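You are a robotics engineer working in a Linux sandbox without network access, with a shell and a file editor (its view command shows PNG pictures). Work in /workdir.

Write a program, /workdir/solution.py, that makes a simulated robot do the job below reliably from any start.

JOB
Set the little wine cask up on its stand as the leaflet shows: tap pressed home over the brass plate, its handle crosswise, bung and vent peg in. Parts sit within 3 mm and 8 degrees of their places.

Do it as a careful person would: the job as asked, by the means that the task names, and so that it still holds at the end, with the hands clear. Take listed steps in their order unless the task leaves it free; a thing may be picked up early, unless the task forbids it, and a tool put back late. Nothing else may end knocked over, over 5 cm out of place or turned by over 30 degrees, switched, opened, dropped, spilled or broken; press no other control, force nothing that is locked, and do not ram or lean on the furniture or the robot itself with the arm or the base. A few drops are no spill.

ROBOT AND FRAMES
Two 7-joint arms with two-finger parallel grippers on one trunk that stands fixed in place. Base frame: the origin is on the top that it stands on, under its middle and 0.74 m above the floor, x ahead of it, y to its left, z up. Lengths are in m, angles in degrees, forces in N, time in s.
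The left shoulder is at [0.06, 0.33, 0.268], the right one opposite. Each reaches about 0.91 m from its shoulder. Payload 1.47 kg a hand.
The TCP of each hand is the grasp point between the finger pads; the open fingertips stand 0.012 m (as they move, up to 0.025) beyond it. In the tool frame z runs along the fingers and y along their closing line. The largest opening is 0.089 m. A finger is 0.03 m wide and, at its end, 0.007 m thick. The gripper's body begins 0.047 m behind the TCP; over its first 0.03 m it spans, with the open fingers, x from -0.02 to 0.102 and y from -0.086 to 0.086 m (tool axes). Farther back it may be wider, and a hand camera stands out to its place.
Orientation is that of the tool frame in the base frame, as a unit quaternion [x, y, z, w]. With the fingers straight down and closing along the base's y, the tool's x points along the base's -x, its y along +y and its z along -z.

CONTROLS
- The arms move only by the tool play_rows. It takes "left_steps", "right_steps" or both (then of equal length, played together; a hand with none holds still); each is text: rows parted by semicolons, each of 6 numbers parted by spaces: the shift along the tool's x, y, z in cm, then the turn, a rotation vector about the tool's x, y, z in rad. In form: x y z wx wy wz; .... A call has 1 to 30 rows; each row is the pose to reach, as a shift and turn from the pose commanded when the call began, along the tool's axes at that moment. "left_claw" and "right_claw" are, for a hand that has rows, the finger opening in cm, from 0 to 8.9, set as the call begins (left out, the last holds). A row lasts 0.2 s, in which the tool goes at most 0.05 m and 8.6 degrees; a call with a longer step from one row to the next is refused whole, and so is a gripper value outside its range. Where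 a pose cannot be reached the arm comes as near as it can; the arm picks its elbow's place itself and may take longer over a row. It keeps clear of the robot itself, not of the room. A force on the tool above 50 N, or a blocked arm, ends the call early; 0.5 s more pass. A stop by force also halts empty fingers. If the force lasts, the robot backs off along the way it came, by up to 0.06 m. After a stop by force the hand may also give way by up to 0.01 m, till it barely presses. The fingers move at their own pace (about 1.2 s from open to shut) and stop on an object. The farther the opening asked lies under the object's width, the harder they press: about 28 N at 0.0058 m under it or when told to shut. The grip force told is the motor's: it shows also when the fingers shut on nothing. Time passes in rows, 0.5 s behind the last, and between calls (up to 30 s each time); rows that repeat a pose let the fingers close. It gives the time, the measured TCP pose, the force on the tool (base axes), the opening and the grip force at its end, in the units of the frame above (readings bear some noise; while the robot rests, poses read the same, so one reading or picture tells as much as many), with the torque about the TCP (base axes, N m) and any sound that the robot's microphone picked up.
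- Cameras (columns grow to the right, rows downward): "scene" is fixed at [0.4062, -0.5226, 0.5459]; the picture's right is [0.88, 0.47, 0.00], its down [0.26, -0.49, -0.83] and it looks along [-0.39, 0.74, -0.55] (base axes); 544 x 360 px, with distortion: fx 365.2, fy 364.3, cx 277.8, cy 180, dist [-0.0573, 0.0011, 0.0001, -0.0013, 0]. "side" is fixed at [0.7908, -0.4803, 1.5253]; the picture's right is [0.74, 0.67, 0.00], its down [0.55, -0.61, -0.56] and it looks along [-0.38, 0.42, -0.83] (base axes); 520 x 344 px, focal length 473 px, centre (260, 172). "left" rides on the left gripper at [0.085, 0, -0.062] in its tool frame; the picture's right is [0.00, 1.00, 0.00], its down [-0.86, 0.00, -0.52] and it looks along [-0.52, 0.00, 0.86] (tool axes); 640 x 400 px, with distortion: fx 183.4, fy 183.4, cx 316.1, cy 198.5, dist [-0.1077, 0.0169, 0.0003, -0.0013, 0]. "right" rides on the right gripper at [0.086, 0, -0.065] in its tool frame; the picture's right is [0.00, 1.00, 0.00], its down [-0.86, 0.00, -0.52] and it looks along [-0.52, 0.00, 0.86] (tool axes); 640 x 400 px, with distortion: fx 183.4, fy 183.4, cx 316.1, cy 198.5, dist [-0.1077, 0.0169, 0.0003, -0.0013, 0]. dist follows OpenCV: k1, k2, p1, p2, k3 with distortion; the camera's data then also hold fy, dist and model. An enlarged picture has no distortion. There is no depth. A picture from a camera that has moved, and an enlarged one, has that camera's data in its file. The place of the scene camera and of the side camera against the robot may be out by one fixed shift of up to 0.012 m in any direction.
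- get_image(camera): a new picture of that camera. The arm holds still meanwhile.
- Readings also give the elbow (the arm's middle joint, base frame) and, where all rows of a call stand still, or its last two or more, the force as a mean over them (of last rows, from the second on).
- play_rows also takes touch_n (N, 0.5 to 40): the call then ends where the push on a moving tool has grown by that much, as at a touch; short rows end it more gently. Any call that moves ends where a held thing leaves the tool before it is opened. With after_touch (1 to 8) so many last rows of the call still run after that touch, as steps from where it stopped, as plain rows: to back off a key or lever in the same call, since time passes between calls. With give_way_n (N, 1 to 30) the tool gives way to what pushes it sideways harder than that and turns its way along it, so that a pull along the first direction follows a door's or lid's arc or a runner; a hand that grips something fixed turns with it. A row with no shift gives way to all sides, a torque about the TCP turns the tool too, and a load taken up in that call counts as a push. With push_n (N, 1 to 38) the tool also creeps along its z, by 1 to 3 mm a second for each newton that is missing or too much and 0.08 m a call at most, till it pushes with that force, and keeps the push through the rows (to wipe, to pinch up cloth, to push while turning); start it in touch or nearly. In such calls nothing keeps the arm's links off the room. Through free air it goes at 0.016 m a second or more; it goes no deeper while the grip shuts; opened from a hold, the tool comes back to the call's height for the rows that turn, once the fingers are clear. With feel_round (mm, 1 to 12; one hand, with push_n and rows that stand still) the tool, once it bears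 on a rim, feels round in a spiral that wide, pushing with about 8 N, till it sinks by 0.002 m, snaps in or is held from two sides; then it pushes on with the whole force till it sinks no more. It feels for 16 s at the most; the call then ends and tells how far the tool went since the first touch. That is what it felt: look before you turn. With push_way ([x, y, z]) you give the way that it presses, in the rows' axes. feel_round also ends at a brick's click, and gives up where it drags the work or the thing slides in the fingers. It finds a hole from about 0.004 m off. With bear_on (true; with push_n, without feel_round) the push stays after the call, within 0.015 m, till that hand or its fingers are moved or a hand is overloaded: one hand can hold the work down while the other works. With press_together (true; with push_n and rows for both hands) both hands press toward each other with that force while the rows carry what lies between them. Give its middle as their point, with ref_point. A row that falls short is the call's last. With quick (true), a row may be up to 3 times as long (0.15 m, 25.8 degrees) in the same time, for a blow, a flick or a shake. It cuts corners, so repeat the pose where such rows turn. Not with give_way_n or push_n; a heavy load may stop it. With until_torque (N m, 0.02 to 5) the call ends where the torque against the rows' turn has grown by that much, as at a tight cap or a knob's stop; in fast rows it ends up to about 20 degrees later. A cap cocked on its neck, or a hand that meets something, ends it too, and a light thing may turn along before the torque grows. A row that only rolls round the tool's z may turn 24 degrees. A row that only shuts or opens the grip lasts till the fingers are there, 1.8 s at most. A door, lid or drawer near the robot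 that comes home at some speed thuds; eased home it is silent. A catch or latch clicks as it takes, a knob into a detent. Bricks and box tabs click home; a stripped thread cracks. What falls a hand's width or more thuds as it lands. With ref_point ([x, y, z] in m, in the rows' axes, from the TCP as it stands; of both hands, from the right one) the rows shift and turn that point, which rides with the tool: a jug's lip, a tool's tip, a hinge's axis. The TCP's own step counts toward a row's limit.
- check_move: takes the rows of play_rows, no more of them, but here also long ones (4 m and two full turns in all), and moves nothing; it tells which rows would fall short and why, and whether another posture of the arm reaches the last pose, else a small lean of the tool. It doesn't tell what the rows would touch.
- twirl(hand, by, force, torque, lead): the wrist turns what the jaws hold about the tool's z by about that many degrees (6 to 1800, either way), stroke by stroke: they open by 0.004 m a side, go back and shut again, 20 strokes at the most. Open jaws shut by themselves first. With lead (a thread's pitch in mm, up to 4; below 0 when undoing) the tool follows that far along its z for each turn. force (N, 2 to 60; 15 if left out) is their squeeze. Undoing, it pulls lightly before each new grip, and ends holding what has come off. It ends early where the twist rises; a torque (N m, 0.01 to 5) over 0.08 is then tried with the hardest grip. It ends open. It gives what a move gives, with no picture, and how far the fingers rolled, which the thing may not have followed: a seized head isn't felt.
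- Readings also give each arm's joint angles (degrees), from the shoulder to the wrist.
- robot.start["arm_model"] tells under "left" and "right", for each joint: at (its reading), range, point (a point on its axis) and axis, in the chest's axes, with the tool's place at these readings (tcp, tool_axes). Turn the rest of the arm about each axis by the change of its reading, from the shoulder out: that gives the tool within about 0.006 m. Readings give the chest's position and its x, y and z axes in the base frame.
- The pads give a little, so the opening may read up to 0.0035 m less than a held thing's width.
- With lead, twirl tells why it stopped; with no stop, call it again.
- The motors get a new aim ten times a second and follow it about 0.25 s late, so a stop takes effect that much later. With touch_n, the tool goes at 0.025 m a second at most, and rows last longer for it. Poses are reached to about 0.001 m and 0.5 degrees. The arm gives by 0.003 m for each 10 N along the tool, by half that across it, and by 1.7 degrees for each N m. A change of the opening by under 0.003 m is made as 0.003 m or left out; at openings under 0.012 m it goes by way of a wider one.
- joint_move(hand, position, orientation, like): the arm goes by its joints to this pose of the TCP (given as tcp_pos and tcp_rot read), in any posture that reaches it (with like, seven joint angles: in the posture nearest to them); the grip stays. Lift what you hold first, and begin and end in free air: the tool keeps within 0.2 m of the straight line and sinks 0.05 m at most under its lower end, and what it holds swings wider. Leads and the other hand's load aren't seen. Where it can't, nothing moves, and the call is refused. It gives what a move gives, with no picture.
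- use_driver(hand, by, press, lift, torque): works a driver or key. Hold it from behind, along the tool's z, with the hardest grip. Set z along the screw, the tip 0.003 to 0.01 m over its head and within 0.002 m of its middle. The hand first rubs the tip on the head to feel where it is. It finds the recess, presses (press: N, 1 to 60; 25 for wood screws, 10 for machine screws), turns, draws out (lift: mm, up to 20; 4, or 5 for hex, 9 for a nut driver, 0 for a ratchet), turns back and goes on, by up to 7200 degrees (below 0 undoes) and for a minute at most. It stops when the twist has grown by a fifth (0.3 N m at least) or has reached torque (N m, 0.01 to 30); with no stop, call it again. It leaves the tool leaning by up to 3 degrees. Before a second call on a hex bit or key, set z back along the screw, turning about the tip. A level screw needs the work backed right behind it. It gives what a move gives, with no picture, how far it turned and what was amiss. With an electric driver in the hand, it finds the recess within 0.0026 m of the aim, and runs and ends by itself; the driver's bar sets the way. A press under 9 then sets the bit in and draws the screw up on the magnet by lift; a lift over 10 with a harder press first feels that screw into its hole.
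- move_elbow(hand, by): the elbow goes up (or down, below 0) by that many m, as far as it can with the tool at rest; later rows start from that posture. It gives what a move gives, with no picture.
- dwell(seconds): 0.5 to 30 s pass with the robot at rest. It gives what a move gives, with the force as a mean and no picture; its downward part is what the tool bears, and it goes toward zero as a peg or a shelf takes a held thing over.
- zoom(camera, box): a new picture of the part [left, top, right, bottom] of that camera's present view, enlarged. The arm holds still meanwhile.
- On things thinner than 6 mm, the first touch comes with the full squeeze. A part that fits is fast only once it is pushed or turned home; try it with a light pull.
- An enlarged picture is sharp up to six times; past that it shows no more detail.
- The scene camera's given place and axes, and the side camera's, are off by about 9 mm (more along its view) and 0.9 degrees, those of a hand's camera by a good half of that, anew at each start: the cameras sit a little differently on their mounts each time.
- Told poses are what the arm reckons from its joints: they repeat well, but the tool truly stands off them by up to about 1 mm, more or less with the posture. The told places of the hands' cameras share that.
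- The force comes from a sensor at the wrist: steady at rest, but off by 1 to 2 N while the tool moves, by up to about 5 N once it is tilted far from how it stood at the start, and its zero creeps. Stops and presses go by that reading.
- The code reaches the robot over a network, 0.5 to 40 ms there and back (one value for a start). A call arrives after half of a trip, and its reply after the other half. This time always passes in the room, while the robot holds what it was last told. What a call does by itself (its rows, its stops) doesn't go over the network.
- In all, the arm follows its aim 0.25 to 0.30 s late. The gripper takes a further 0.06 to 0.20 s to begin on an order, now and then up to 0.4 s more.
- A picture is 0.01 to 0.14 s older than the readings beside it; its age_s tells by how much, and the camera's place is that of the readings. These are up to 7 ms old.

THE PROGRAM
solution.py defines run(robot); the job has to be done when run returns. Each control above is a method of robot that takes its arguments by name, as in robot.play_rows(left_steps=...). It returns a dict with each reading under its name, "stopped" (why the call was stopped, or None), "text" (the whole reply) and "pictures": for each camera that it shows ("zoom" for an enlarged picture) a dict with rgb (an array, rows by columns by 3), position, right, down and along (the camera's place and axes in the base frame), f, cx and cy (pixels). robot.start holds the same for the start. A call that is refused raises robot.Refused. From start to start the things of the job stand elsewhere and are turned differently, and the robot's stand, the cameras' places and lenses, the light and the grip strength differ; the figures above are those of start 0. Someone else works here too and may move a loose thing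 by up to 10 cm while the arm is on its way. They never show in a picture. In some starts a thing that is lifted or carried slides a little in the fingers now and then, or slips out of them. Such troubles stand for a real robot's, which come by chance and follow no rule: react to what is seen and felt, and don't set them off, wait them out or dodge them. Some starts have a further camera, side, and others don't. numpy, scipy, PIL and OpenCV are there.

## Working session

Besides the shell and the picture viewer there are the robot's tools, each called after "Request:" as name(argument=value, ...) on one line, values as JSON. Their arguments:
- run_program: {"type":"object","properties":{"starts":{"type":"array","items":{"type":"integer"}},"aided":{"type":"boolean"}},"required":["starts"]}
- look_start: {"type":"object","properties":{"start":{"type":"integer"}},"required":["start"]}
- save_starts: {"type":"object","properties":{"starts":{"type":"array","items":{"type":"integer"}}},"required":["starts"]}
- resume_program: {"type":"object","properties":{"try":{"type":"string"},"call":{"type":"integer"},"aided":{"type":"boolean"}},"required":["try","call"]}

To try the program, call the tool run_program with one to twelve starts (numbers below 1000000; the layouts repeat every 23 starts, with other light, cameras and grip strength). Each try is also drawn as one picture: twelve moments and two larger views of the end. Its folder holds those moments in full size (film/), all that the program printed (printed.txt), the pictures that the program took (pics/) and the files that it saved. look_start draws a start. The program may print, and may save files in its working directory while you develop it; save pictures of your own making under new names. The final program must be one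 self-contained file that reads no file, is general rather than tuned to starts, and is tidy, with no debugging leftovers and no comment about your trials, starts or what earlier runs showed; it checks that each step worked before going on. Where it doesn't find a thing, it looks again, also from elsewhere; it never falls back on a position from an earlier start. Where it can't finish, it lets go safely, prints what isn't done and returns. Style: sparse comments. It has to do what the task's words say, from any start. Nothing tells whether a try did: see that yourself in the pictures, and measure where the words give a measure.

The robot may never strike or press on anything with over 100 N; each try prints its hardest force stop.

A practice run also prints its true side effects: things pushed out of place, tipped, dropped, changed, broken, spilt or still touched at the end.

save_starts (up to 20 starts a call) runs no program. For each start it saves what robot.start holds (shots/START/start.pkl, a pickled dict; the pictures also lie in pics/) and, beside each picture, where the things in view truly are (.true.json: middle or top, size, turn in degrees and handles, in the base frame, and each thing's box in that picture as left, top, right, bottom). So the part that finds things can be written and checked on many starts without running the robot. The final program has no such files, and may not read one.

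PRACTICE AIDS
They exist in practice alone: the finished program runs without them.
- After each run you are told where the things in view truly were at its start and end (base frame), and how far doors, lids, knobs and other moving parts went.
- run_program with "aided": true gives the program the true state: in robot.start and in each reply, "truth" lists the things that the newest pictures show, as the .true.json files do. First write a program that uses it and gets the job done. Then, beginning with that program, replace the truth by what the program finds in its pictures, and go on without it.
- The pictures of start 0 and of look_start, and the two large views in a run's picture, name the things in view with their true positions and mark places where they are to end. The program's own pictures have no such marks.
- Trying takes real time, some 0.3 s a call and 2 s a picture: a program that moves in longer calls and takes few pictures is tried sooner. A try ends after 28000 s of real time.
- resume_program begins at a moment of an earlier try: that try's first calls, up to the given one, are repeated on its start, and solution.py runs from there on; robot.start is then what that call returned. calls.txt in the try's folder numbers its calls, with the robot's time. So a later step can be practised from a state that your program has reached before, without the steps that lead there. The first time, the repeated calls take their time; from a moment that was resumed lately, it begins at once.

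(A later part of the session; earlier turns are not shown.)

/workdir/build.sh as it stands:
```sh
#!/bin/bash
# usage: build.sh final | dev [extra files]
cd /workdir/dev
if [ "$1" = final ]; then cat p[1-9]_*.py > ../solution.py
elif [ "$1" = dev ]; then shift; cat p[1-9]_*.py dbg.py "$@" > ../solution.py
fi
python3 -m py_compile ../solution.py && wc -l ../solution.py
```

```bash
cd /workdir/dev; cat p6_recovery.py
```

```text
LOOKOUTS = (("right", (0.17, -0.12)), ("right", (0.19, 0.14)), ("left", (0.17, 0.52)))
YAWS = [turn(Z, yaw) for yaw in sorted(range(-165, 181, 15), key=abs)]
WAYS_TO_LIE = {SADDLE: (0, 90), RAIL: (90, 0), TAP: (0, 180), HANDLE: (0, 90), BUNG: (90,), PEG: (90,)}


class Recovery:
    """Finds a part that has fallen, and turns it over by as many grips as it takes till its usual grip fits again."""

    def __init__(self, bench):
        self.bench, self.before, self.random = bench, [], np.random.default_rng(0)

    def overview(self):
        bench, views = self.bench, []
        for side, spot in LOOKOUTS:
            arm = getattr(bench, side)
            bench.make_way(arm)
            arm.grip(0)
            bench.go(arm, hanging((*spot, 0.28), 0))
            views.append(arm.look())
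        return views

    def arms(self, part):
        return sorted((self.bench.left, self.bench.right), key=lambda arm: arm is not part.arm)

    def in_hole(self, part, station):
        return part in self.bench.holes and tilt(station) < 10

    @property
    def reach_ahead(self):
        """How far ahead things may be set down, well short of the bench's edge."""
        return self.bench.rack.pose[0, 3] + 0.15

    def obstacles(self, part):
        return self.bench.others(part) + self.bench.fixtures

    def spots(self, part, radius):
        """Where to look: straight under where the part last was, then wherever the bench has changed."""
        last, others = apply(part.pose, part.shape.middle), self.bench.others(part)
        plumb = last - np.arange(0, last[2], 0.002)[:, None] * Z
        yield np.r_[last[:2], plumb[clearance(plumb, others) < 0, 2].max(initial=0)]
        found = [c for pair in zip(self.before, self.overview()) for c in changes(*pair, part.shape.size, others)]
        tried = []
        for _, spot in sorted(found, key=lambda c: -c[0] * np.exp(-norm((c[1] - last)[:2]) / 0.2)):
            if all(norm(spot - other) > radius for other in tried):
                tried.append(spot)
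                yield spot

    def close_ups(self, part, spot, radius):
        """Pictures of a spot from nearly above, each from another side."""
        bench, size = self.bench, part.shape.size
        arm = bench.left if spot[1] > 0.3 else bench.right
        bench.make_way(arm)
        arm.grip(0.06)
        box = spot + np.array(list(product((-1, 1), (-1, 1), (0, 0.5)))) * (radius + size / 2)
        obstacles, eyes = self.obstacles(part), []
        for back, rise, yaw in product((0.03, -0.02, -0.07, -0.12), (0, 0.08), (0, 90, -90, 45, -45, 135, -135, 180)):
            T = hanging(spot + Z * (0.11 + 0.7 * size + rise), yaw) @ shift(-back, 0, 0)
            eye = (T @ arm.rig)[:3, 3]
            if (all(norm((eye - other)[:2]) > 0.07 for other in eyes) and gap(make_hand(0.06), T, obstacles) > 0.005
                    and clearance(np.linspace(spot + Z * 0.025, eye, 40), bench.others(part)).min() > 0
                    and arm.reaches(T, obstacles) and attempt(bench.go, arm, T)):
                eyes.append(eye)
                yield arm.close_up(box, 0)

    def find(self, part):
        bench, shape = self.bench, part.shape
        others, wide = bench.others(part), 0.025 + 0.35 * shape.size
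        for spot in islice(self.spots(part, wide), 8):
            guesses = [T for T in (part.pose, part.taken_from, bench.place(part))
                       if T is not None and norm(apply(T, shape.middle)[:2] - spot[:2]) < wide]
            for radius, enough in ((wide, FAIR_MATCH), (0.015 + 0.1 * shape.size, GOOD_MATCH)):
                views = list(islice(self.close_ups(part, spot, radius), 3))
                T, quality = tumbled(views, shape, part.period, spot, radius, others, guesses) if views else (None, 0)
                if quality < enough or bench.clashes(part, T):
                    break
                spot, guesses = np.r_[apply(T, shape.middle)[:2], apply(T, shape.corners)[:, 2].min()], [T]
            else:
                T = raised(T, max(0, -spot[2]))
                # The ends of the cask look alike from above; it is taken to have turned the shorter way.
                return part.put(facing(T, bearing(part.pose), 180) if part is bench.cask else T)
        raise Trouble(f"the {shape.name} has fallen and was not found")

    def twins(self, part, T):
        """Poses that put a part into the same space as T."""
        if part.period == 1:
            T = T @ turn(Z, np.degrees(np.arctan2(T[2, 1], T[2, 0])))
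        return [T @ turn(Z, yaw) for yaw in range(0, 360, 360 if part is self.bench.cask else max(part.period, 30))]

    def has_room(self, arm, part, tool, opening):
        """Whether the hand can come straight down to a pose beside a part."""
        obstacles = self.obstacles(part)
        return (all(gap(make_hand(opening), raised(tool, height), obstacles) > 0.5 * MM for height in (0, 0.015, 0.05))
                and arm.reaches(tool, obstacles))

    def ready(self, part, T):
        return tilt(T) < 45 and self.has_room(part.arm, part, T @ part.grip.pose, part.grip.opening)

    def free_spots(self, part):
        grid = np.array(list(product(self.reach_ahead - np.arange(0, 0.13, 0.02),
                                     np.arange(-0.24, 0.6, 0.02), [0])))
        grid = grid[clearance(grid + Z * 0.005, self.obstacles(part)) > part.shape.size / 2 + 0.02]
        spots = []
        for spot in sorted(grid, key=lambda p: norm(p - part.pose[:3, 3])):
            if all(norm(spot - other) > 0.06 for other in spots):
                spots.append(spot)
        return [shift(*spot) for spot in spots[:6]]

    def stations(self, part):
        """Groups of poses to set a part down in, those with less left to do first."""
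        bench, shape = self.bench, part.shape
        if part is bench.cask:
            yield from ([bench.place(part) @ turn(X, roll)] for roll in (0, 35, -35, 70, -70))
            return
        spots, halfway_in = self.free_spots(part), shift(0, 0, -0.5 * shape.corners[:, 2].min())
        if part in (bench.handle, bench.peg):
            yield [halfway_in @ bench.place(part) @ yaw for yaw in YAWS]
        if part in bench.holes:
            hole = halfway_in @ bench.tray.pose @ shift(bench.holes[part][0] * MM)
            upright = [hole @ yaw @ part.rest for yaw in YAWS]
        else:
            upright = [spot @ yaw for spot in spots for yaw in YAWS[::2]]
        yield [T for T in upright if any(self.ready(part, twin) for twin in self.twins(part, T))]
        if part is bench.tap and tilt(part.pose) > 45:
            yield upright
        for height, way in product((0, 0.008), WAYS_TO_LIE[shape]):
            lying = raised(resting(shape, turn(Z, 90) @ turn(X, 90) @ turn(Z, way)), height)
            yield [spot @ yaw @ lying for yaw in YAWS[::2] for spot in spots]

    def grips(self, part, station):
        """Poses of the part, each with a grip that stays above the bench there and at station; the surest first."""
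        found = []
        for T, faces in product(self.twins(part, part.pose), PINCHES[part.shape]):
            tip = fingertip(faces.width)
            hand = make_hand(faces.opening).corners + Z * (tip - fingertip(faces.opening))
            proud = part.shape.skin[abs(apply(inv(faces.pose), part.shape.skin)[:, 1]) > faces.width / 2 + 0.5 * MM]
            lever = norm(apply(inv(faces.pose), part.shape.middle)[::2])
            for angle, side in product(range(0, 360, 5), (0, 180)):
                G = faces.pose @ turn(Y, angle) @ turn(Z, side)
                leans = 180 - tilt(T @ G), 180 - tilt(station @ G)
                for aside, depth in product((0, -6, 6, -9, 9, -12, 12), (14, 9, 6, 4.5, 3)) if max(leans) < 100 else ():
                    pose = G @ shift(aside * MM, 0, depth * MM - tip)
                    x, _, z = apply(inv(pose), proud).T
                    if (all(apply(P @ pose, hand)[:, 2].min() > 1.2 * MM for P in (T, station))
                            and not any((abs(x) < 0.0165) & (z < tip + MM))):
                        cost = (0.08 * leans[0] + 0.03 * leans[1] + 30 * abs((T @ G)[2, 1]) + 60 * lever
                                - min(15 - abs(aside), depth) + self.random.normal(0, 0.3))
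                        found.append((cost, T, faces._replace(pose=pose)))
        return [f[1:] for f in sorted(found, key=lambda f: f[0])]

    def passes(self, part, T, grip):
        """Whether the open hand can come straight down round the part at T."""
        T = raised(T, 1)
        return all(gap(make_hand(grip.opening), raised(T @ grip.pose, height), [(part.shape, T)]) > 0.5 * MM
                   for height in (0, 0.01, 0.03))

    def plans(self, part):
        """Arm, pose of the part, grip and station for each way to bring a part nearer to its usual grip."""
        for stations in filter(None, self.stations(part)):
            grips = [(T, grip) for T, grip in self.grips(part, stations[0])[:300]
                     if self.passes(part, T, grip) and self.passes(part, stations[0], grip)]
            for arm in self.arms(part):
                untried = list(range(len(stations)))
                usable = ((T, grip) for T, grip in grips if self.has_room(arm, part, T @ grip.pose, grip.opening))
                for T, grip in islice(usable, 20):
                    k = next((k for k in untried if self.has_room(arm, part, stations[k] @ grip.pose, grip.opening)), None)
                    if k is not None:
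                        untried.remove(k)
                        yield arm, T, grip, stations[k]

    def arrive(self, arm, T):
        return attempt(self.bench.go, arm, T) and apart(arm.pose, T)[0] < 0.003

    def rehearse(self, arm, part, grip, station):
        """Tries the way to a station with the empty hand; tells the station as measured from there."""
        bench = self.bench
        if not self.arrive(arm, raised(station @ grip.pose, part.corners[:, 2].max() + 0.015)):
            return None
        if not self.in_hole(part, station):
            return station
        if apart(station, bench.place(part))[0] < 0.02:
            holder, sigma, shape = bench.host(part), spread(1, 1, 0.5, 0.3, 0.3, 0.3), None
        else:
            holder, sigma, shape = bench.tray, spread(1, 1), make_hole(*bench.holes[part])
        local = inv(holder.pose) @ station
        bench.measure(arm, holder, sigma, shape)
        return holder.pose @ local

    def pick_up(self, part):
        """Grips and lifts a part by the first plan that the robot goes along with; tells the arm and the station."""
        bench = self.bench
        for arm, T, grip, station in islice(self.plans(part), 12):
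            bench.make_way(arm)
            arm.grip(grip.opening)
            station = self.rehearse(arm, part, grip, station)
            if station is not None and self.arrive(arm, raised(T @ grip.pose, 0.04)):
                part.put(T)
                if not bench.measure(arm, part, SEATED * 0.6, enough=FAIR_MATCH):
                    raise Trouble(f"the {part.shape.name} is no longer where it was")
                bench.seize(arm, part, grip)
                bench.lift(arm)
                return arm, station
        return None

    def drag(self, part):
        """Draws a part that no grip fits into the open, under the shut fingertips."""
        bench, obstacles = self.bench, self.obstacles(part)
        points = apply(part.pose, part.shape.skin)
        ways = [0.045 * turn(Z, yaw)[:3, 0] for yaw in range(0, 360, 30)]
        by = max((way for way in ways if points[:, 0].max() + way[0] < self.reach_ahead + 0.02),
                 key=lambda way: sum(clearance(points + k * way, obstacles).min() for k in (0.2, 0.5, 1)))
        top = points[np.argmax(points[:, 2] + 2 * points @ by)]
        for lean, arm, yaw in product((-3, 3, -25, -45, -60), self.arms(part), range(0, 360, 30)):
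            T = hanging(top, yaw, lean) @ shift(-0.011 * np.sign(lean), 0, -fingertip(0))
            if all(self.has_room(arm, part, shift(*k * by) @ T, 0) for k in (0, 1)):
                bench.make_way(arm)
                arm.grip(0)
                if self.arrive(arm, raised(T, 0.015)):
                    arm.move(raised(T, -0.003), 0.001, touch_n=2)
                    arm.play([shift(*k * by) @ arm.aim for k in np.linspace(0, 1, 15)], push_n=3,
                             push_way=(inv(arm.aim)[:3, :3] @ -Z).tolist())
                    return arm.rise(0.03)
        raise Trouble(f"the {part.shape.name} lies out of reach")

    def refit(self, arm, swings=(0,)):
        """Measures the held part, which may have swung about the pinch."""
        part, pivot = arm.load, arm.pose @ shift(0, 0, fingertip(arm.opening) - 0.006)
        closing = abs(part.local[1, :3]) > 0.7
        guesses = [pivot @ turn(Y, swing) @ inv(pivot) @ part.pose for swing in swings]
        sigma = spread(*np.where(closing, 0.4, 1.5), *np.where(closing, 3, 1))
        self.bench.measure(arm, part, sigma, guesses=guesses, enough=FAIR_MATCH)

    def set_down(self, arm, station):
        bench, part = self.bench, arm.load
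        bench.go(arm, arm.carrying(raised(station, 0.03)))
        self.refit(arm, range(-30, 31, 10))
        arm.move(arm.carrying(raised(station, 0.016)), 0.005, touch_n=4)
        self.refit(arm)
        if self.in_hole(part, station):
            heights = np.linspace(-0.5 * part.shape.corners[:, 2].min() + MM, 0, 7)
            for miss in ((0, 0), (1, 0), (-1, 0), (0, 1), (0, -1), (0, 0)):
                if bench.ease_down(arm, shift(*np.array(miss) * MM) @ station, heights, 1.2):
                    break
                arm.rise(0.005)
                self.refit(arm)
        else:
            bench.ease_down(arm, station, np.arange(0.006, -0.002, -0.0015), 1.2)
        arm.release()
        arm.rise(0.05, 0.008)

    def set_up(self, part):
        bench = self.bench
        for _ in range(6):
            self.find(part)
            started = part in (bench.tap, bench.bung, bench.peg) and apart(part.pose, bench.place(part))[0] < 0.008
            if started or bench.at_place(part):
                part.put(facing(part.pose, bearing(bench.place(part)), part.period), bench.host(part))
                break
            usable = [T for T in self.twins(part, part.pose) if self.ready(part, T)]
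            if usable:
                part.put(min(usable, key=lambda T: abs(wrap(bearing(T) - part.yaw))))
                bench.make_way(part.arm)
                if self.arrive(part.arm, part.pose @ part.viewpoint):
                    break
            held = self.pick_up(part)
            if held:
                self.set_down(*held)
            else:
                self.drag(part)
        else:
            raise Trouble(f"the {part.shape.name} could not be stood up")
        part.lost = False
```

```bash
cd /workdir/dev; cat p7_job.py; cat dbg.py; cat e22.py; cat res.py; cat which.json; cat ../rv.sh ../sl.sh
```

```text
class Job(Bench):
    """The leaflet's steps; each can be begun again from wherever an earlier go at it stopped."""

    def __init__(self, robot):
        super().__init__(robot)
        self.recovery, self.tap_home = Recovery(self), False
        self.lookouts = cycle(hanging((0.16 + 0.03 * k, 0.02 * k, 0.22), 25 * k) for k in range(4))

    def calibrate(self, arm, yaws):
        """Finds how the hand camera really sits, from views of the base all round."""
        base, sightings = self.base, []
        for yaw, z in zip(yaws, (0.12, 0.19, 0.12, 0.16)):
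            self.go(arm, hanging((*base.pose[:2, 3], z), yaw) @ shift(-0.055, 0, 0))
            view = arm.close_up(apply(base.pose, BASE.points), 0.015)
            T, quality = fit([view], BASE, base.pose, spread(8, 8, 8, 0.5, 0.5, 1))
            if quality >= GOOD_MATCH:
                sightings.append((view, T))
        if len(sightings) >= 3:
            mount, T, misfit = camera_mount(sightings, BASE)
            if misfit < 0.7 * MM:
                arm.mount[:], arm.calibrated = mount, True
                return base.put(T)
        base.local = None
        raise Trouble(f"the {arm.side} camera's views of the base disagree")

    def survey(self):
        self.left.travel(PARK["left"])
        for arm, yaws in ((self.right, (-60, 20, 100, 180)), (self.left, (150, 90, 20, -45))):
            if self.base.local is None:
                self.go(self.right, next(self.lookouts))
                found = self.spot(self.right.look(), self.base, (0.2, 0.08), 0.25, spread(3, 3, 8, 0.5, 0.5, 2))
                if not found:
                    raise Trouble("the base was not found")
                self.base.put(found[0])
            if not arm.calibrated:
                self.make_way(arm)
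                self.calibrate(arm, yaws)
        self.locate(self.tray, hanging((0, -0.02, 0.16), -30))
        for part, (x, _) in self.holes.items():
            part.put(self.tray.pose @ shift(x * MM, 0, 0) @ part.rest)
        self.park(self.left)
        for saddle, side in zip(self.saddles, (1, -1)):
            saddle.carrier, saddle.local = self.rack, shift(0, side * 0.035, 0)
        self.locate(self.rack, hanging((0, 0, 0.18), 90))
        for saddle in self.saddles:
            saddle.put(saddle.pose)
        for part in self.rail, self.cask:
            self.locate(part, part.viewpoint)
        self.fixtures.append((CHOCK, self.cask.pose @ inv(self.cask.rest)))

    def note_bench(self):
        """Keeps pictures of the whole bench, against which a fallen part will show."""
        self.recovery.before = self.recovery.overview()
        self.park(self.left)

    def fetch(self, part, above):
        """Brings a part to a spot near its place, given in the place's axes."""
        arm = part.arm
        if arm.load is not part:
            self.take(part)
            self.lift(arm)
        self.go(arm, arm.carrying(self.place(part) @ shift(*above)))
        self.check_hold(arm, (0, 0.005, 0.01, 0.015))

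    def let_go(self, arm, rise):
        arm.release(self.host(arm.load))
        arm.rise(rise)

    def lower(self, arm, part, depth):
        """Sets the held part down into its place, which it enters at depth above it."""
        def goal(height):
            return arm.carrying(raised(self.place(part), height))
        arm.move(goal(depth + 0.003), 0.005, touch_n=5)
        arm.tare()
        arm.move(goal(-0.003), 0.0015, touch_n=3)
        self.check_hold(arm)
        for _ in range(2):
            if self.offset(part)[2] > 0.004:
                down = (inv(arm.aim)[:3, :3] @ -Z).tolist()
                arm.play([arm.aim] * 5, push_n=10, feel_round=2, push_way=down)
                self.check_hold(arm)
        if self.offset(part)[2] > 0.004:
            arm.move(goal(depth + 0.02), 0.005)
            raise Trouble(f"the {part.shape.name} did not go in")
        self.press(arm, goal(0)[2, 3], 7, 12)

    def press(self, arm, level, light, firm):
        """Pushes down till the tool is at that level under the light force, or bears the firm one; then eases off."""
        anchor = arm.pose
        for _ in range(40):
            force, left = arm.force[2], arm.pose[2, 3] - level
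            if force >= firm or (force >= light and left < 0.7 * MM) or left < -0.004:
                break
            arm.lean(np.clip((firm - force) / 3, 1, 2) * MM, anchor)
        for _ in range(6):
            if arm.force[2] > 3:
                arm.lean(-min(3, (arm.force[2] - 2) / 3) * MM, anchor)

    def set_on_base(self, part):
        """Fits a saddle, the rail or the cask."""
        arm = self.right
        depth = {SADDLE: 0.015, RAIL: 0.03, CASK: 0.004}[part.shape]
        self.fetch(part, (0, 0, depth + 0.035))
        if not self.measure(arm, self.base, ON_BENCH):
            self.find_base()
            raise Trouble("the base was not where it had been")
        self.lower(arm, part, depth)
        self.let_go(arm, part.hover)
        if not (self.measure(arm, self.base, ON_BENCH) and self.measure(arm, part, SEATED) and self.fitted(part)):
            raise Trouble(f"the {part.shape.name} does not sit right")

    def make_room(self):
        """Slides the stand out by its rail where the left hand could not work between the tap and its own column."""
        def room(T):
            tcp = apply(T, (0.11, 0, 0))[:2]
            camera = tcp + 0.11 * (T @ turn(Z, -10))[:2, 0]
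            return min(norm(tcp - self.left.column) - 0.131, norm(camera - self.left.column) - 0.08)
        arm, base = self.right, self.base
        if room(base.pose) > 0.008:
            return
        self.take(self.rail)
        by = next((d for d in np.arange(0.01, 0.12, 0.002) if room(shift(d) @ base.pose) > 0.018), 0.12)
        arm.move(shift(by) @ arm.aim, 0.003, touch_n=15)
        base.put(self.rail.pose @ inv(self.places[self.rail][1]))
        self.measure(arm, base, ON_BENCH)
        arm.move(arm.carrying(self.place(self.rail)), 0.002)
        self.let_go(arm, self.rail.hover)
        if not (self.measure(arm, base, ON_BENCH) and room(base.pose) > 0.008):
            raise Trouble("the stand did not slide far enough")
        for part in *self.saddles, self.rail:
            self.measure(arm, part, SEATED)

    def see_cask(self):
        """Measures the cask and the base under it with the right hand's camera."""
        arm, cask = self.right, self.cask
        if norm(self.left.pose[:2, 3] - cask.pose[:2, 3]) < 0.25:
            self.park(self.left)
        self.locate(cask, cask.viewpoint)
        T = cask.pose
        self.measure(arm, self.base, ON_BENCH)
        cask.put(T, cask.carrier)
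        if norm(self.offset(cask)) > 0.012:
            raise Trouble("the cask is off its saddles")

    def brace(self):
        """Sets the right fingers against the cask's rear rim."""
        arm, cask = self.right, self.cask
        self.see_cask()
        seat = cask.pose @ shift(np.clip(-self.offset(cask)[0], -MM, MM))
        brace = seat @ hanging((-0.0698, 0, -0.02), 180, 10) @ shift(0.015, 0, -fingertip(0.065))
        back = shift(*-0.02 * cask.pose[:3, 0]) @ brace
        arm.grip(0.065)
        self.go(arm, raised(back, 0.1))
        arm.move(back, 0.01, touch_n=5)
        arm.move(brace, 0.005)

    def unbrace(self):
        arm = self.right
        arm.move(shift(*-0.012 * self.cask.pose[:3, 0]) @ arm.aim, 0.004)
        arm.rise(0.1)

    def squeeze(self, step, anchor):
        """Moves the hands toward each other along the cask, keeping the right one at anchor; tells the force."""
        left, right, axis = self.left, self.right, self.cask.pose[:3, 0]
        drift = np.clip((right.pose - anchor)[:3, 3] @ axis, -MM, MM)
        goals = shift(*-(step + drift) * axis) @ left.aim, shift(*(step - drift) * axis) @ right.aim
        stopped = left.call("play_rows", **left.rows([goals[0]] * 2), **right.rows([goals[1]] * 2))["stopped"]
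        left.aim, right.aim = (left.pose, right.pose) if stopped else goals
        return max(left.force @ axis, -right.force @ axis)

    def see_head(self):
        arm, cask = self.left, self.cask
        self.go(arm, cask.pose @ hanging((0.125, 0, 0.05), -10, 10))
        if not self.measure(arm, cask, spread(1.5, 1.5, 1, 1, 0.2, 0.2), HEAD):
            raise Trouble("the tap hole was not seen")

    def insert_tap(self):
        arm, tap = self.left, self.tap

        def goal(out, dy=0, dz=0):
            return arm.carrying(self.place(tap) @ shift(out, dy * MM, dz * MM))
        if arm.load is not tap:
            arm.grip(tap.grip.opening)
            self.see_head()
        self.fetch(tap, (0.028, 0, 0.001))
        for miss in ((0, 0), (0, 0), (0, 1.3), (0, -1.3), (1.3, 0), (-1.3, 0)):
            arm.move(goal(0.016, *miss), 0.005)
            arm.move(goal(-0.002, *miss), 0.001, touch_n=4)
            if self.offset(tap)[0] < 0.006:
                arm.unload(self.cask)
                return arm.grip(0.026)
            arm.move(goal(0.028), 0.003)
            self.check_hold(arm)
        raise Trouble("the tap did not enter its hole")

    def drive_tap(self):
        """Presses the tap home with the edge of the shut left fingers, against the right hand."""
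        arm, tap, axis = self.left, self.tap, self.cask.pose[:3, 0]
        push = tap.pose @ hanging((0.009, 0, -0.002), -10, 10) @ shift(0.015, 0, -fingertip(0))
        if apart(arm.pose, push)[0] > 0.04:
            self.go(arm, shift(*0.015 * axis) @ push)
        arm.move(shift(*0.005 * axis) @ push, 0.005)
        arm.grip(0)
        arm.tare()
        arm.move(shift(*-0.005 * axis) @ push, 0.001, touch_n=3)
        anchor, force, arm.heard = self.right.pose, 0, ""
        for _ in range(24):
            self.tap_home = "snap" in arm.heard or force > 45
            if self.tap_home or (arm.pose - push)[:3, 3] @ axis < -0.012:
                break
            force = self.squeeze(min(1.5, max(0.7, (46 - force) / 5)) * MM, anchor)
        for _ in range(10):
            if force < 3:
                break
            force = self.squeeze(-min(4, max(1, force / 2.5)) * MM, anchor)
        arm.move(shift(*0.005 * axis) @ arm.aim, 0.004)
        arm.rise(0.05)

    def set_tap(self):
        arm, tap = self.left, self.tap
        if not (self.tap_home and tap.carrier is self.cask):
            self.brace()
            try:
                if tap.carrier is not self.cask:
                    self.insert_tap()
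                self.drive_tap()
            finally:
                self.unbrace()
        arm.grip(0.03)
        self.measure(arm, self.cask, spread(1.5, 1.5, 1, 0.2, 0.2, 0.2), HEAD)
        self.check_fitted(tap, hanging((0.033, -0.004, 0.069), -10, 10), spread(1, 0.4, 0.4, 2, 1, 1))
        if not self.tap_home:
            raise Trouble("the tap did not snap home")

    def centre_cask(self):
        """Eases the cask back by its lugs if it has shifted on its saddles."""
        arm, cask = self.right, self.cask
        self.see_cask()
        for limit in (1.4, 1.8, 2.2):
            if abs(self.offset(cask)[0]) < limit * MM and self.fitted(cask):
                return self.park(arm)
            self.take(cask)
            goal = arm.carrying(self.place(cask))
            arm.play([raised(goal, height * MM) for height in (0, 1, 2, 3, 3, 3, 3, 2, 1, 0, 0)])
            self.let_go(arm, cask.hover)
            self.see_cask()
        raise Trouble("the cask does not sit right")

    def see_host(self, part):
        """Measures the part that is to take this one, with the left hand's camera."""
        arm, host = self.left, self.host(part)
        T = self.place(part)
        self.go(arm, flat(*T[:3, 3], bearing(self.cask.pose)) @ hanging((-0.01, 0, 0.08), 0))
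        if host is not self.cask:
            self.measure(arm, self.cask, SEATED * 0.7, HEAD if host is self.tap else CASK)
        if not self.measure(arm, host, SEATED if host is self.cask else spread(0.7, 0.7, 0.3, 1, 0.5, 0.5)):
            raise Trouble(f"the {host.shape.name} was not seen")

    def feed(self, part, depth, stop, limit, entered):
        """Lowers a small part into its hole, till it is stop above its place or, below entered, meets that force."""
        arm = self.left
        for k in range(4):
            if arm.load is not part or k == 2:
                self.see_host(part)
            self.fetch(part, (0, 0, depth + 0.02))
            arm.move(arm.carrying(raised(self.place(part), depth + 0.004)), 0.005)
            self.check_hold(arm)
            self.ease_down(arm, self.place(part), np.r_[np.arange(depth, stop + MM, -0.002), stop], limit)
            self.check_hold(arm)
            if self.offset(part)[2] < entered:
                return
            arm.move(arm.carrying(raised(self.place(part), depth + 0.006)), 0.003)
        raise Trouble(f"the {part.shape.name} did not enter its hole")

    def check_fitted(self, part, viewpoint, sigma):
        """Looks at a fitting in its place, from another side if need be."""
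        arm, host = self.left, self.host(part)
        for yaw in (0, -25, -50):
            part.put(self.place(part), host)
            self.go(arm, flat(*part.pose[:3, 3], bearing(self.cask.pose) + yaw) @ viewpoint)
            seen = self.measure(arm, part, sigma)
            if seen and self.fitted(part):
                return
        if not seen:
            part.put(part.pose)
            part.lost = True
        raise Trouble(f"the {part.shape.name} does not sit right")

    def set_handle(self):
        """The handle sits loosely, and a push on the tap would tip the cask: it is let go just above its seat."""
        arm, handle = self.left, self.handle
        if not self.fitted(handle):
            self.feed(handle, 0.016, 0.001, 1.2, 0.005)
            self.let_go(arm, 0.05)
        self.check_fitted(handle, hanging((0.01, 0, 0.08), 0), spread(0.5, 0.5, 2, 0.5, 0.5, 6))

    def set_plug(self, part):
        """Starts the bung or the vent peg in its hole and presses it down with the shut fingers."""
        arm, host = self.left, self.host(part)
        depth, top = -part.shape.corners[:, 2].min(), part.shape.corners[:, 2].max()
        above = hanging((0, 0, top + fingertip(0)), 0)
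        if part.carrier is not host:
            self.feed(part, depth, 0.002, 8 if part is self.bung else 4, depth - 0.002)
            arm.unload(host)
            arm.grip(part.grip.width + 0.008)
            arm.move(raised(part.pose @ above, 0.005))
        else:
            self.go(arm, raised(part.pose @ above, 0.005))
        arm.grip(0)
        arm.tare()
        arm.move(raised(self.place(part) @ above, -0.002), 0.0015, touch_n=3)
        self.press(arm, (self.place(part) @ above)[2, 3], 25 if part is self.bung else 12, 44)
        arm.rise(0.034, 0.008)
        arm.grip(0.03)
        self.check_fitted(part, hanging((0.01, 0, 0.08), 0), spread(0.5, 0.5, 2, 0.5, 0.5, 0))

    def recover(self, failures):
        """Sets fallen parts up again; a part that keeps failing is put down, to be gripped afresh."""
        for arm in self.left, self.right:
            if arm.load and (arm.load.lost or failures in (2, 5)):
                self.put_back(arm)
        for part in self.parts:
            if part.lost:
                self.recovery.set_up(part)

    def steps(self):
        return [("looking round", self.survey),
                ("a look over the bench", self.note_bench),
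                *((f"{which} saddle in its slot", partial(self.set_on_base, saddle))
                  for which, saddle in zip(("front", "rear"), self.saddles)),
                ("rail in the saddles", partial(self.set_on_base, self.rail)),
                ("room at the tap's end", self.make_room),
                ("cask on the saddles", partial(self.set_on_base, self.cask)),
                ("a second look over the bench", self.note_bench),
                ("tap pressed home", self.set_tap),
                ("cask in the middle", self.centre_cask),
                ("handle in the tap", self.set_handle),
                ("bung in", partial(self.set_plug, self.bung)),
                ("vent peg in", partial(self.set_plug, self.peg)),
                ("last look at the handle", self.set_handle),
                ("last look at the cask", self.centre_cask)]


def run(robot):
    job = Job(robot)
    steps = job.steps()
    for k, (name, step) in enumerate(steps):
        for failures in range(7):
            try:
                job.recover(failures)
                step()
                break
            except Trouble as trouble:
                print(f"{name}: {trouble}")
        else:
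            print("Not done:", "; ".join(name for name, _ in steps[k:]))
            break
    for arm in job.left, job.right:
        attempt(job.put_back, arm)
        attempt(job.park, arm)


# ---------------- development hooks (not part of the final program) ----------------
import pickle, base64, time as _time
np.set_printoptions(precision=2, suppress=True, linewidth=200)
_n = [0]; _last = [None]
def fmt(T): return '(%.1f %.1f %.1f | yaw %.2f tilt %.2f)' % (*(T[:3, 3] * 1000), bearing(T), tilt(T))
def tw(T):
    v = untwist(T); return '[%.2f %.2f %.2f | %.2f %.2f %.2f]' % (*(v[:3] * 1000), *np.degrees(v[3:]))
def log(*a):
    with open('log.txt', 'a') as f: print(*a, file=f)
_call = Arm.call
def _logged(self, control, **args):
    try:
        r = _call(self, control, **args)
    except Exception as e:
        if 'left the fingers' in str(e): _n[0] += 1
        log('   EXC #%d' % _n[0], self.side, control, fmt(self.pose), str(e)[:300], '|', str(self.readings.get('stopped'))[:100], self.heard); raise
    _n[0] += 1
    if control in ('zoom', 'get_image'): return r
    o = {k: v for k, v in args.items() if not k.endswith('steps') and k not in ('hand', 'like', 'orientation', 'position')}
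    log('   #%d t=%.1f' % (_n[0], r['time']), self.side[0], control[:5], o, fmt(self.pose), 'F', self.read('ft_force'), 'M', self.read('wrist_torque'),
        'op %.1f/%.0fN' % (self.opening * 1000, self.read('grip_force')), r.get('stopped') or '',
        self.read('joint angles').round(0) if control == 'joint_move' else '')
    if r.get('heard'): log('      HEARD', r['heard'])
    for k in ('short', 'felt', 'slid'):
        if k in r['text']:
            i = r['text'].index(k); log('      text:', r['text'][max(0, i - 100):i + 160].replace('\n', ' / ')); break
    return r
Arm.call = _logged
_view = View.__init__
def _keep(self, picture, *a, **k):
    _view(self, picture, *a, **k); self.picture = picture; self.n = _n[0]; _last[0] = self
View.__init__ = _keep
_fit = fit
_k = [0]; _tried = []
def fit(views, shape, T, sigma, others=()):
    found, m = _fit(views, shape, T, sigma, others)
    _k[0] += 1; _tried.append((found, m))
    with open('fits.pkl', 'ab') as f:
        pickle.dump((_k[0], [(v.n, v.mount.copy(), v.tool, v.opening) for v in views], shape.name, T, sigma, [(s.name, P) for s, P in others], found, m), f)
    return found, m
def overlay(v, shape, T, others, m, tag=''):
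    im = np.ascontiguousarray(np.asarray(v.picture['rgb'])[:, :, ::-1]).copy()
    uv, n = v.trace(shape, T, others)[:2]
    if len(uv):
        o, st = v.nearest_edges(uv, n, 2)
        for u, a, b in zip(uv, o, st):
            cv2.circle(im, tuple(int(round(c * 16)) for c in u), 16, (0, 255, 0) if abs(a) < 1.2 and b > .3 else (255, 0, 255), -1, cv2.LINE_AA, 4)
    cv2.putText(im, '#%d %s %.2f' % (v.n, shape.name, m), (5, 392), 0, .6, (0, 255, 255), 2)
    cv2.imwrite('v%03d%s.jpg' % (v.n, tag), im, [1, 88])
_measure = Job.measure
def measure(self, arm, part, sigma, shape=None, *a, **k):
    before = part.pose; _tried.clear(); k0 = _k[0] + 1
    q = _measure(self, arm, part, sigma, shape, *a, **k)
    T, m = (part.pose, q) if q else max(_tried, key=lambda f: f[1])
    log('  %s v%03d' % ('see' if q else 'MISS', _n[0]), ('held ' if arm.load is part else '') + (shape or part.shape).name, fmt(T), 'm %.2f' % m, 'moved', tw(inv(before) @ T), 'fit%d' % k0)
    overlay(_last[0], shape or part.shape, T, self.others(part), m)
    return q
Job.measure = measure
_spot = Job.spot
def spot(self, view, part, *a, **k):
    _tried.clear(); r = _spot(self, view, part, *a, **k)
    log('  spot v%03d' % view.n, part.shape.name, *['%s %.2f' % (fmt(T), m) for T, m in _tried], '->', len(r))
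    return r
Job.spot = spot

_go = Job.go
def go(self, arm, T):
    if self.base.known:
        g = gap(make_hand(round(arm.opening, 3)), T, self.others(arm.load))
        if g < 0.002: log('  GAP %.1f' % (g * 1000), arm.side, fmt(T))
    return _go(self, arm, T)
Job.go = go
_tumbled = tumbled
def tumbled(views, shape, period, spot, radius, others, guesses):
    t0 = _time.process_time()
    T, m = _tumbled(views, shape, period, spot, radius, others, guesses)
    log('  tumbled', shape.name, 'views', [v.n for v in views], 'spot', spot * 1000, 'r %.0f' % (radius * 1000), '->', fmt(T), 'x-axis', T[:3, 0], 'm %.2f' % m, '%.1fs' % (_time.process_time() - t0))
    for v in views: overlay(v, shape, T, others, m)
    return T, m
_plans = Recovery.plans
def plans(self, part):
    t0 = _time.process_time()
    for arm, T, grip, station in _plans(self, part):
        log('  plan', arm.side, 'part', fmt(T), 'tool', fmt(T @ grip.pose), 'w %.0f' % (grip.width * 1000), 'station', fmt(station), 'tool', fmt(station @ grip.pose), '%.1fs' % (_time.process_time() - t0))
        yield arm, T, grip, station
    log('  no more plans %.1fs' % (_time.process_time() - t0))
Recovery.plans = plans

def _wrap(cls, name):
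    f = getattr(cls, name)
    def g(self, *a, **k):
        label = ' '.join(x.shape.name for x in a if isinstance(x, Part))
        log('>>', name, label, '#%d' % _n[0])
        try:
            return f(self, *a, **k)
        except Trouble as e:
            log('!!', name, e); raise
        finally:
            if name in _STEPS:
                log('== after', name, label, '#%d' % _n[0], *['%s %s' % (p.shape.name, tw(inv(self.place(p)) @ p.pose)) for p in self.places if p.carrier is self.places[p][0] and p.known and (not label or p in a)])
                _save(self)
    setattr(cls, name, g)
def _save(job):
    ix = lambda c: None if c is None else c.side if isinstance(c, Arm) else job.parts.index(c)
    pickle.dump(dict(mounts=(job.left.mount, job.right.mount), parts=[(ix(p.carrier), p.local, p.taken_from, p.lost) for p in job.parts],
                     fixtures=[T for _, T in job.fixtures], tap_home=job.tap_home,
                     before=[(v.picture, v.tool, v.opening) for v in job.recovery.before] if _n[0] and not _same(job) else _where[0]), open('state%d.pkl' % _n[0], 'wb'))
_seen, _where = [None], [None]
def _same(job):
    if job.recovery.before is _seen[0]: return True
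    _seen[0], _where[0] = job.recovery.before, 'state%d.pkl' % _n[0]
    return False
_STEPS = ('survey', 'note_bench', 'set_on_base', 'make_room', 'set_tap', 'centre_cask', 'set_handle', 'set_plug')
for _name in _STEPS + ('take', 'lower', 'brace', 'insert_tap', 'drive_tap', 'feed', 'calibrate', 'search', 'put_back'):
    _wrap(Job, _name)
for _name in ('find', 'drag', 'pick_up', 'set_down', 'set_up', 'overview'):
    _wrap(Recovery, _name)
_cm = camera_mount
def camera_mount(*a):
    r = _cm(*a); log('  mount', tw(r[0]), fmt(r[1]), 'misfit %.2f' % (r[2] * 1000)); return r


# experiment: the whole job, with staged drops in fetch
import traceback, os, json
_cfg = json.load(open('/workdir/dev/which.json'))
_rng = np.random.default_rng(int.from_bytes(os.urandom(4), 'little'))
_todo = list(_rng.permutation(_cfg['parts'])[:_cfg.get('count', 9)])
def _name(job, part): return 'saddle%d' % job.saddles.index(part) if part in job.saddles else part.shape.name.split()[-1]
_fetch = Job.fetch
def fetch(job, part, above):
    arm = part.arm
    if _name(job, part) not in _todo or arm.load is part:
        return _fetch(job, part, above)
    _todo.remove(_name(job, part))
    job.take(part); job.lift(arm); arm.rise(_rng.uniform(0.0, 0.05))
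    transit = _rng.random() < _cfg.get('transit', 0.4)
    if transit:
        T = shift(*_rng.uniform(0.1, 0.5) * (job.place(part) - part.pose)[:2, 3]) @ arm.aim @ turn(Z, _rng.uniform(-20, 20))
        attempt(job.go, arm, T)
    arm.move(shift(*_rng.normal(0, 0.003, 2)) @ arm.aim @ twist(np.r_[0, 0, 0, np.radians(_rng.normal(0, 4, 3))]))
    hold = arm.hold; arm.unload(); part.lost = True
    arm.grip(min(0.088, hold.width + 0.012)); log('DROPPED', part.shape.name, 'transit' if transit else 'above', fmt(part.pose), '#%d' % _n[0])
    _save(job)
    raise Trouble('staged drop')
Job.fetch = fetch
_set_up = Recovery.set_up
def set_up(self, part):
    n0 = _n[0]
    try: _set_up(self, part)
    except Trouble as e:
        log('RESULT fail', part.shape.name, 'calls %d-%d' % (n0, _n[0]), e); raise
    log('RESULT ok', part.shape.name, 'calls %d-%d' % (n0, _n[0]))
Recovery.set_up = set_up
if 'resume' in _cfg:
    _Job, _run = Job, run
    def run(robot):
        global Job
        start, folder, n, first = _cfg['resume']
        job = resume(robot, start, folder, n)
        steps = job.steps(); steps = steps[[name for name, _ in steps].index(first):]
        job.steps = lambda: steps
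        Job = lambda robot: job
        _run(robot)


def resume(robot, start, folder, n):
    st = pickle.load(open(f'/workdir/shots/{start}/start.pkl', 'rb'))
    now = dict(robot.start)
    class R: pass
    r = R(); r.start = st
    job = Job(r)
    for a in (job.left, job.right):
        a.robot = robot; a.readings.update({k: v for k, v in now.items() if k != 'pictures'}); a.aim = a.pose; a.calibrated = True
    S = pickle.load(open(f'{folder}/state{n}.pkl', 'rb'))
    job.left.mount[:], job.right.mount[:] = S['mounts']
    for p, (c, T, taken, lost) in zip(job.parts, S['parts']):
        p.local, p.taken_from, p.lost = T, taken, lost
        p.carrier = None if c is None else getattr(job, c) if isinstance(c, str) else job.parts[c]
        if isinstance(c, str): p.carrier.load, p.carrier.hold = p, p.grip
    job.fixtures += [(CHOCK, T) for T in S['fixtures'][1:]]
    job.tap_home = S['tap_home']
    before = S['before']
    if isinstance(before, str): before = pickle.load(open(f'{folder}/{before}', 'rb'))['before']
    job.recovery.before = [View(p, getattr(job, side).mount, tool, opening) for (p, tool, opening), (side, _) in zip(before, LOOKOUTS)]
    _n[0] = n
    return job
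{"parts":["handle","bung","peg"],"transit":0.3,"resume":[9,"/workdir/runs/027_start101",237,"handle in the tap"]}
#!/bin/bash
# recovery log digest
for d in "$@"; do echo "--- $d"; grep -E "DROPPED|RESULT|tumbled|plan|drag|^!! (find|pick|set_down|take|put)|MISS|GAP|EXC|>> (overview)" runs/$d/log.txt | ./sl.sh | sed -E 's/ views \[([0-9]+)[^]]*\]/ v\1/; s/x-axis \[[^]]*\] //; s/ m 0\.([0-9]+)/ m\1/; s/([0-9])\.[0-9]*([] )])/\1\2/g; s/ \| / /g; s/the (left|right) arm refused: it found no way there.*/REFUSED/; s/ (yaw|tilt) / /g' | cut -c1-150 | uniq; done
#!/bin/bash
# short log
sed -E "s/(right|left)_claw/claw/; s/'push_way': \[[^]]*\]//; s/stopped in row ([0-9]+) \([a-z]+ hand\): the force on the tool changed.*/TOUCH \1/; s/([0-9]\.[0-9]{2})[0-9]{6,}/\1/g; s/play_ \{\}/play/; s/ +/ /g" "$@" | cut -c1-230
```

```bash
cd /workdir; cp -r dev dev_bak_ctx8; ./build.sh dev; cat ev.py
```

```text
1954 ../solution.py
"""summary of disturbances / troubles per try"""
import sys,re,glob,os
for run in sorted(sum([glob.glob(f'runs/{a}_start*') for a in sys.argv[1:]],[]),key=lambda r:(r[5:8],int(r.split('start')[1].split('_')[0]))):
    if not os.path.exists(run+'/log.txt'): continue
    L=open(run+'/log.txt').read().split('\n'); out=[]; n=0; last=''
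    for l in L:
        m=re.match(r'\s+#(\d+) t=',l)
        if m: n=m[1]
        m=re.match(r'\s+see v\d+ held .* m (\S+) moved \[(.*) \| (.*)\]',l)
        if m:
            t=[float(x) for x in m[2].split()]; r=[float(x) for x in m[3].split()]
            if max(map(abs,t))>3 or max(map(abs,r))>4 or float(m[1])<0.55: out.append('   '+re.sub(r'\(.*\) ','',l.strip()))
        if l.startswith('== after centre_cask'): last=re.search(r'cask (\[[^|]*)',l[20:])[1]
        if 'MISS' in l: out.append('   '+re.sub(r'moved.*','',l.strip()))
        if 'EXC' in l or re.match(r'!! (set_|sur|cen|make|find_t|recov)',l) or 'passed its limit' in l or 'feel_round' in l: out.append('   #%s '%n+(l.strip()[:110] if 'feel_round' not in l else 'feel_round'))
    print(run[5:],'calls',n,'cask',last); print('\n'.join(out[:10])) if out else None
```

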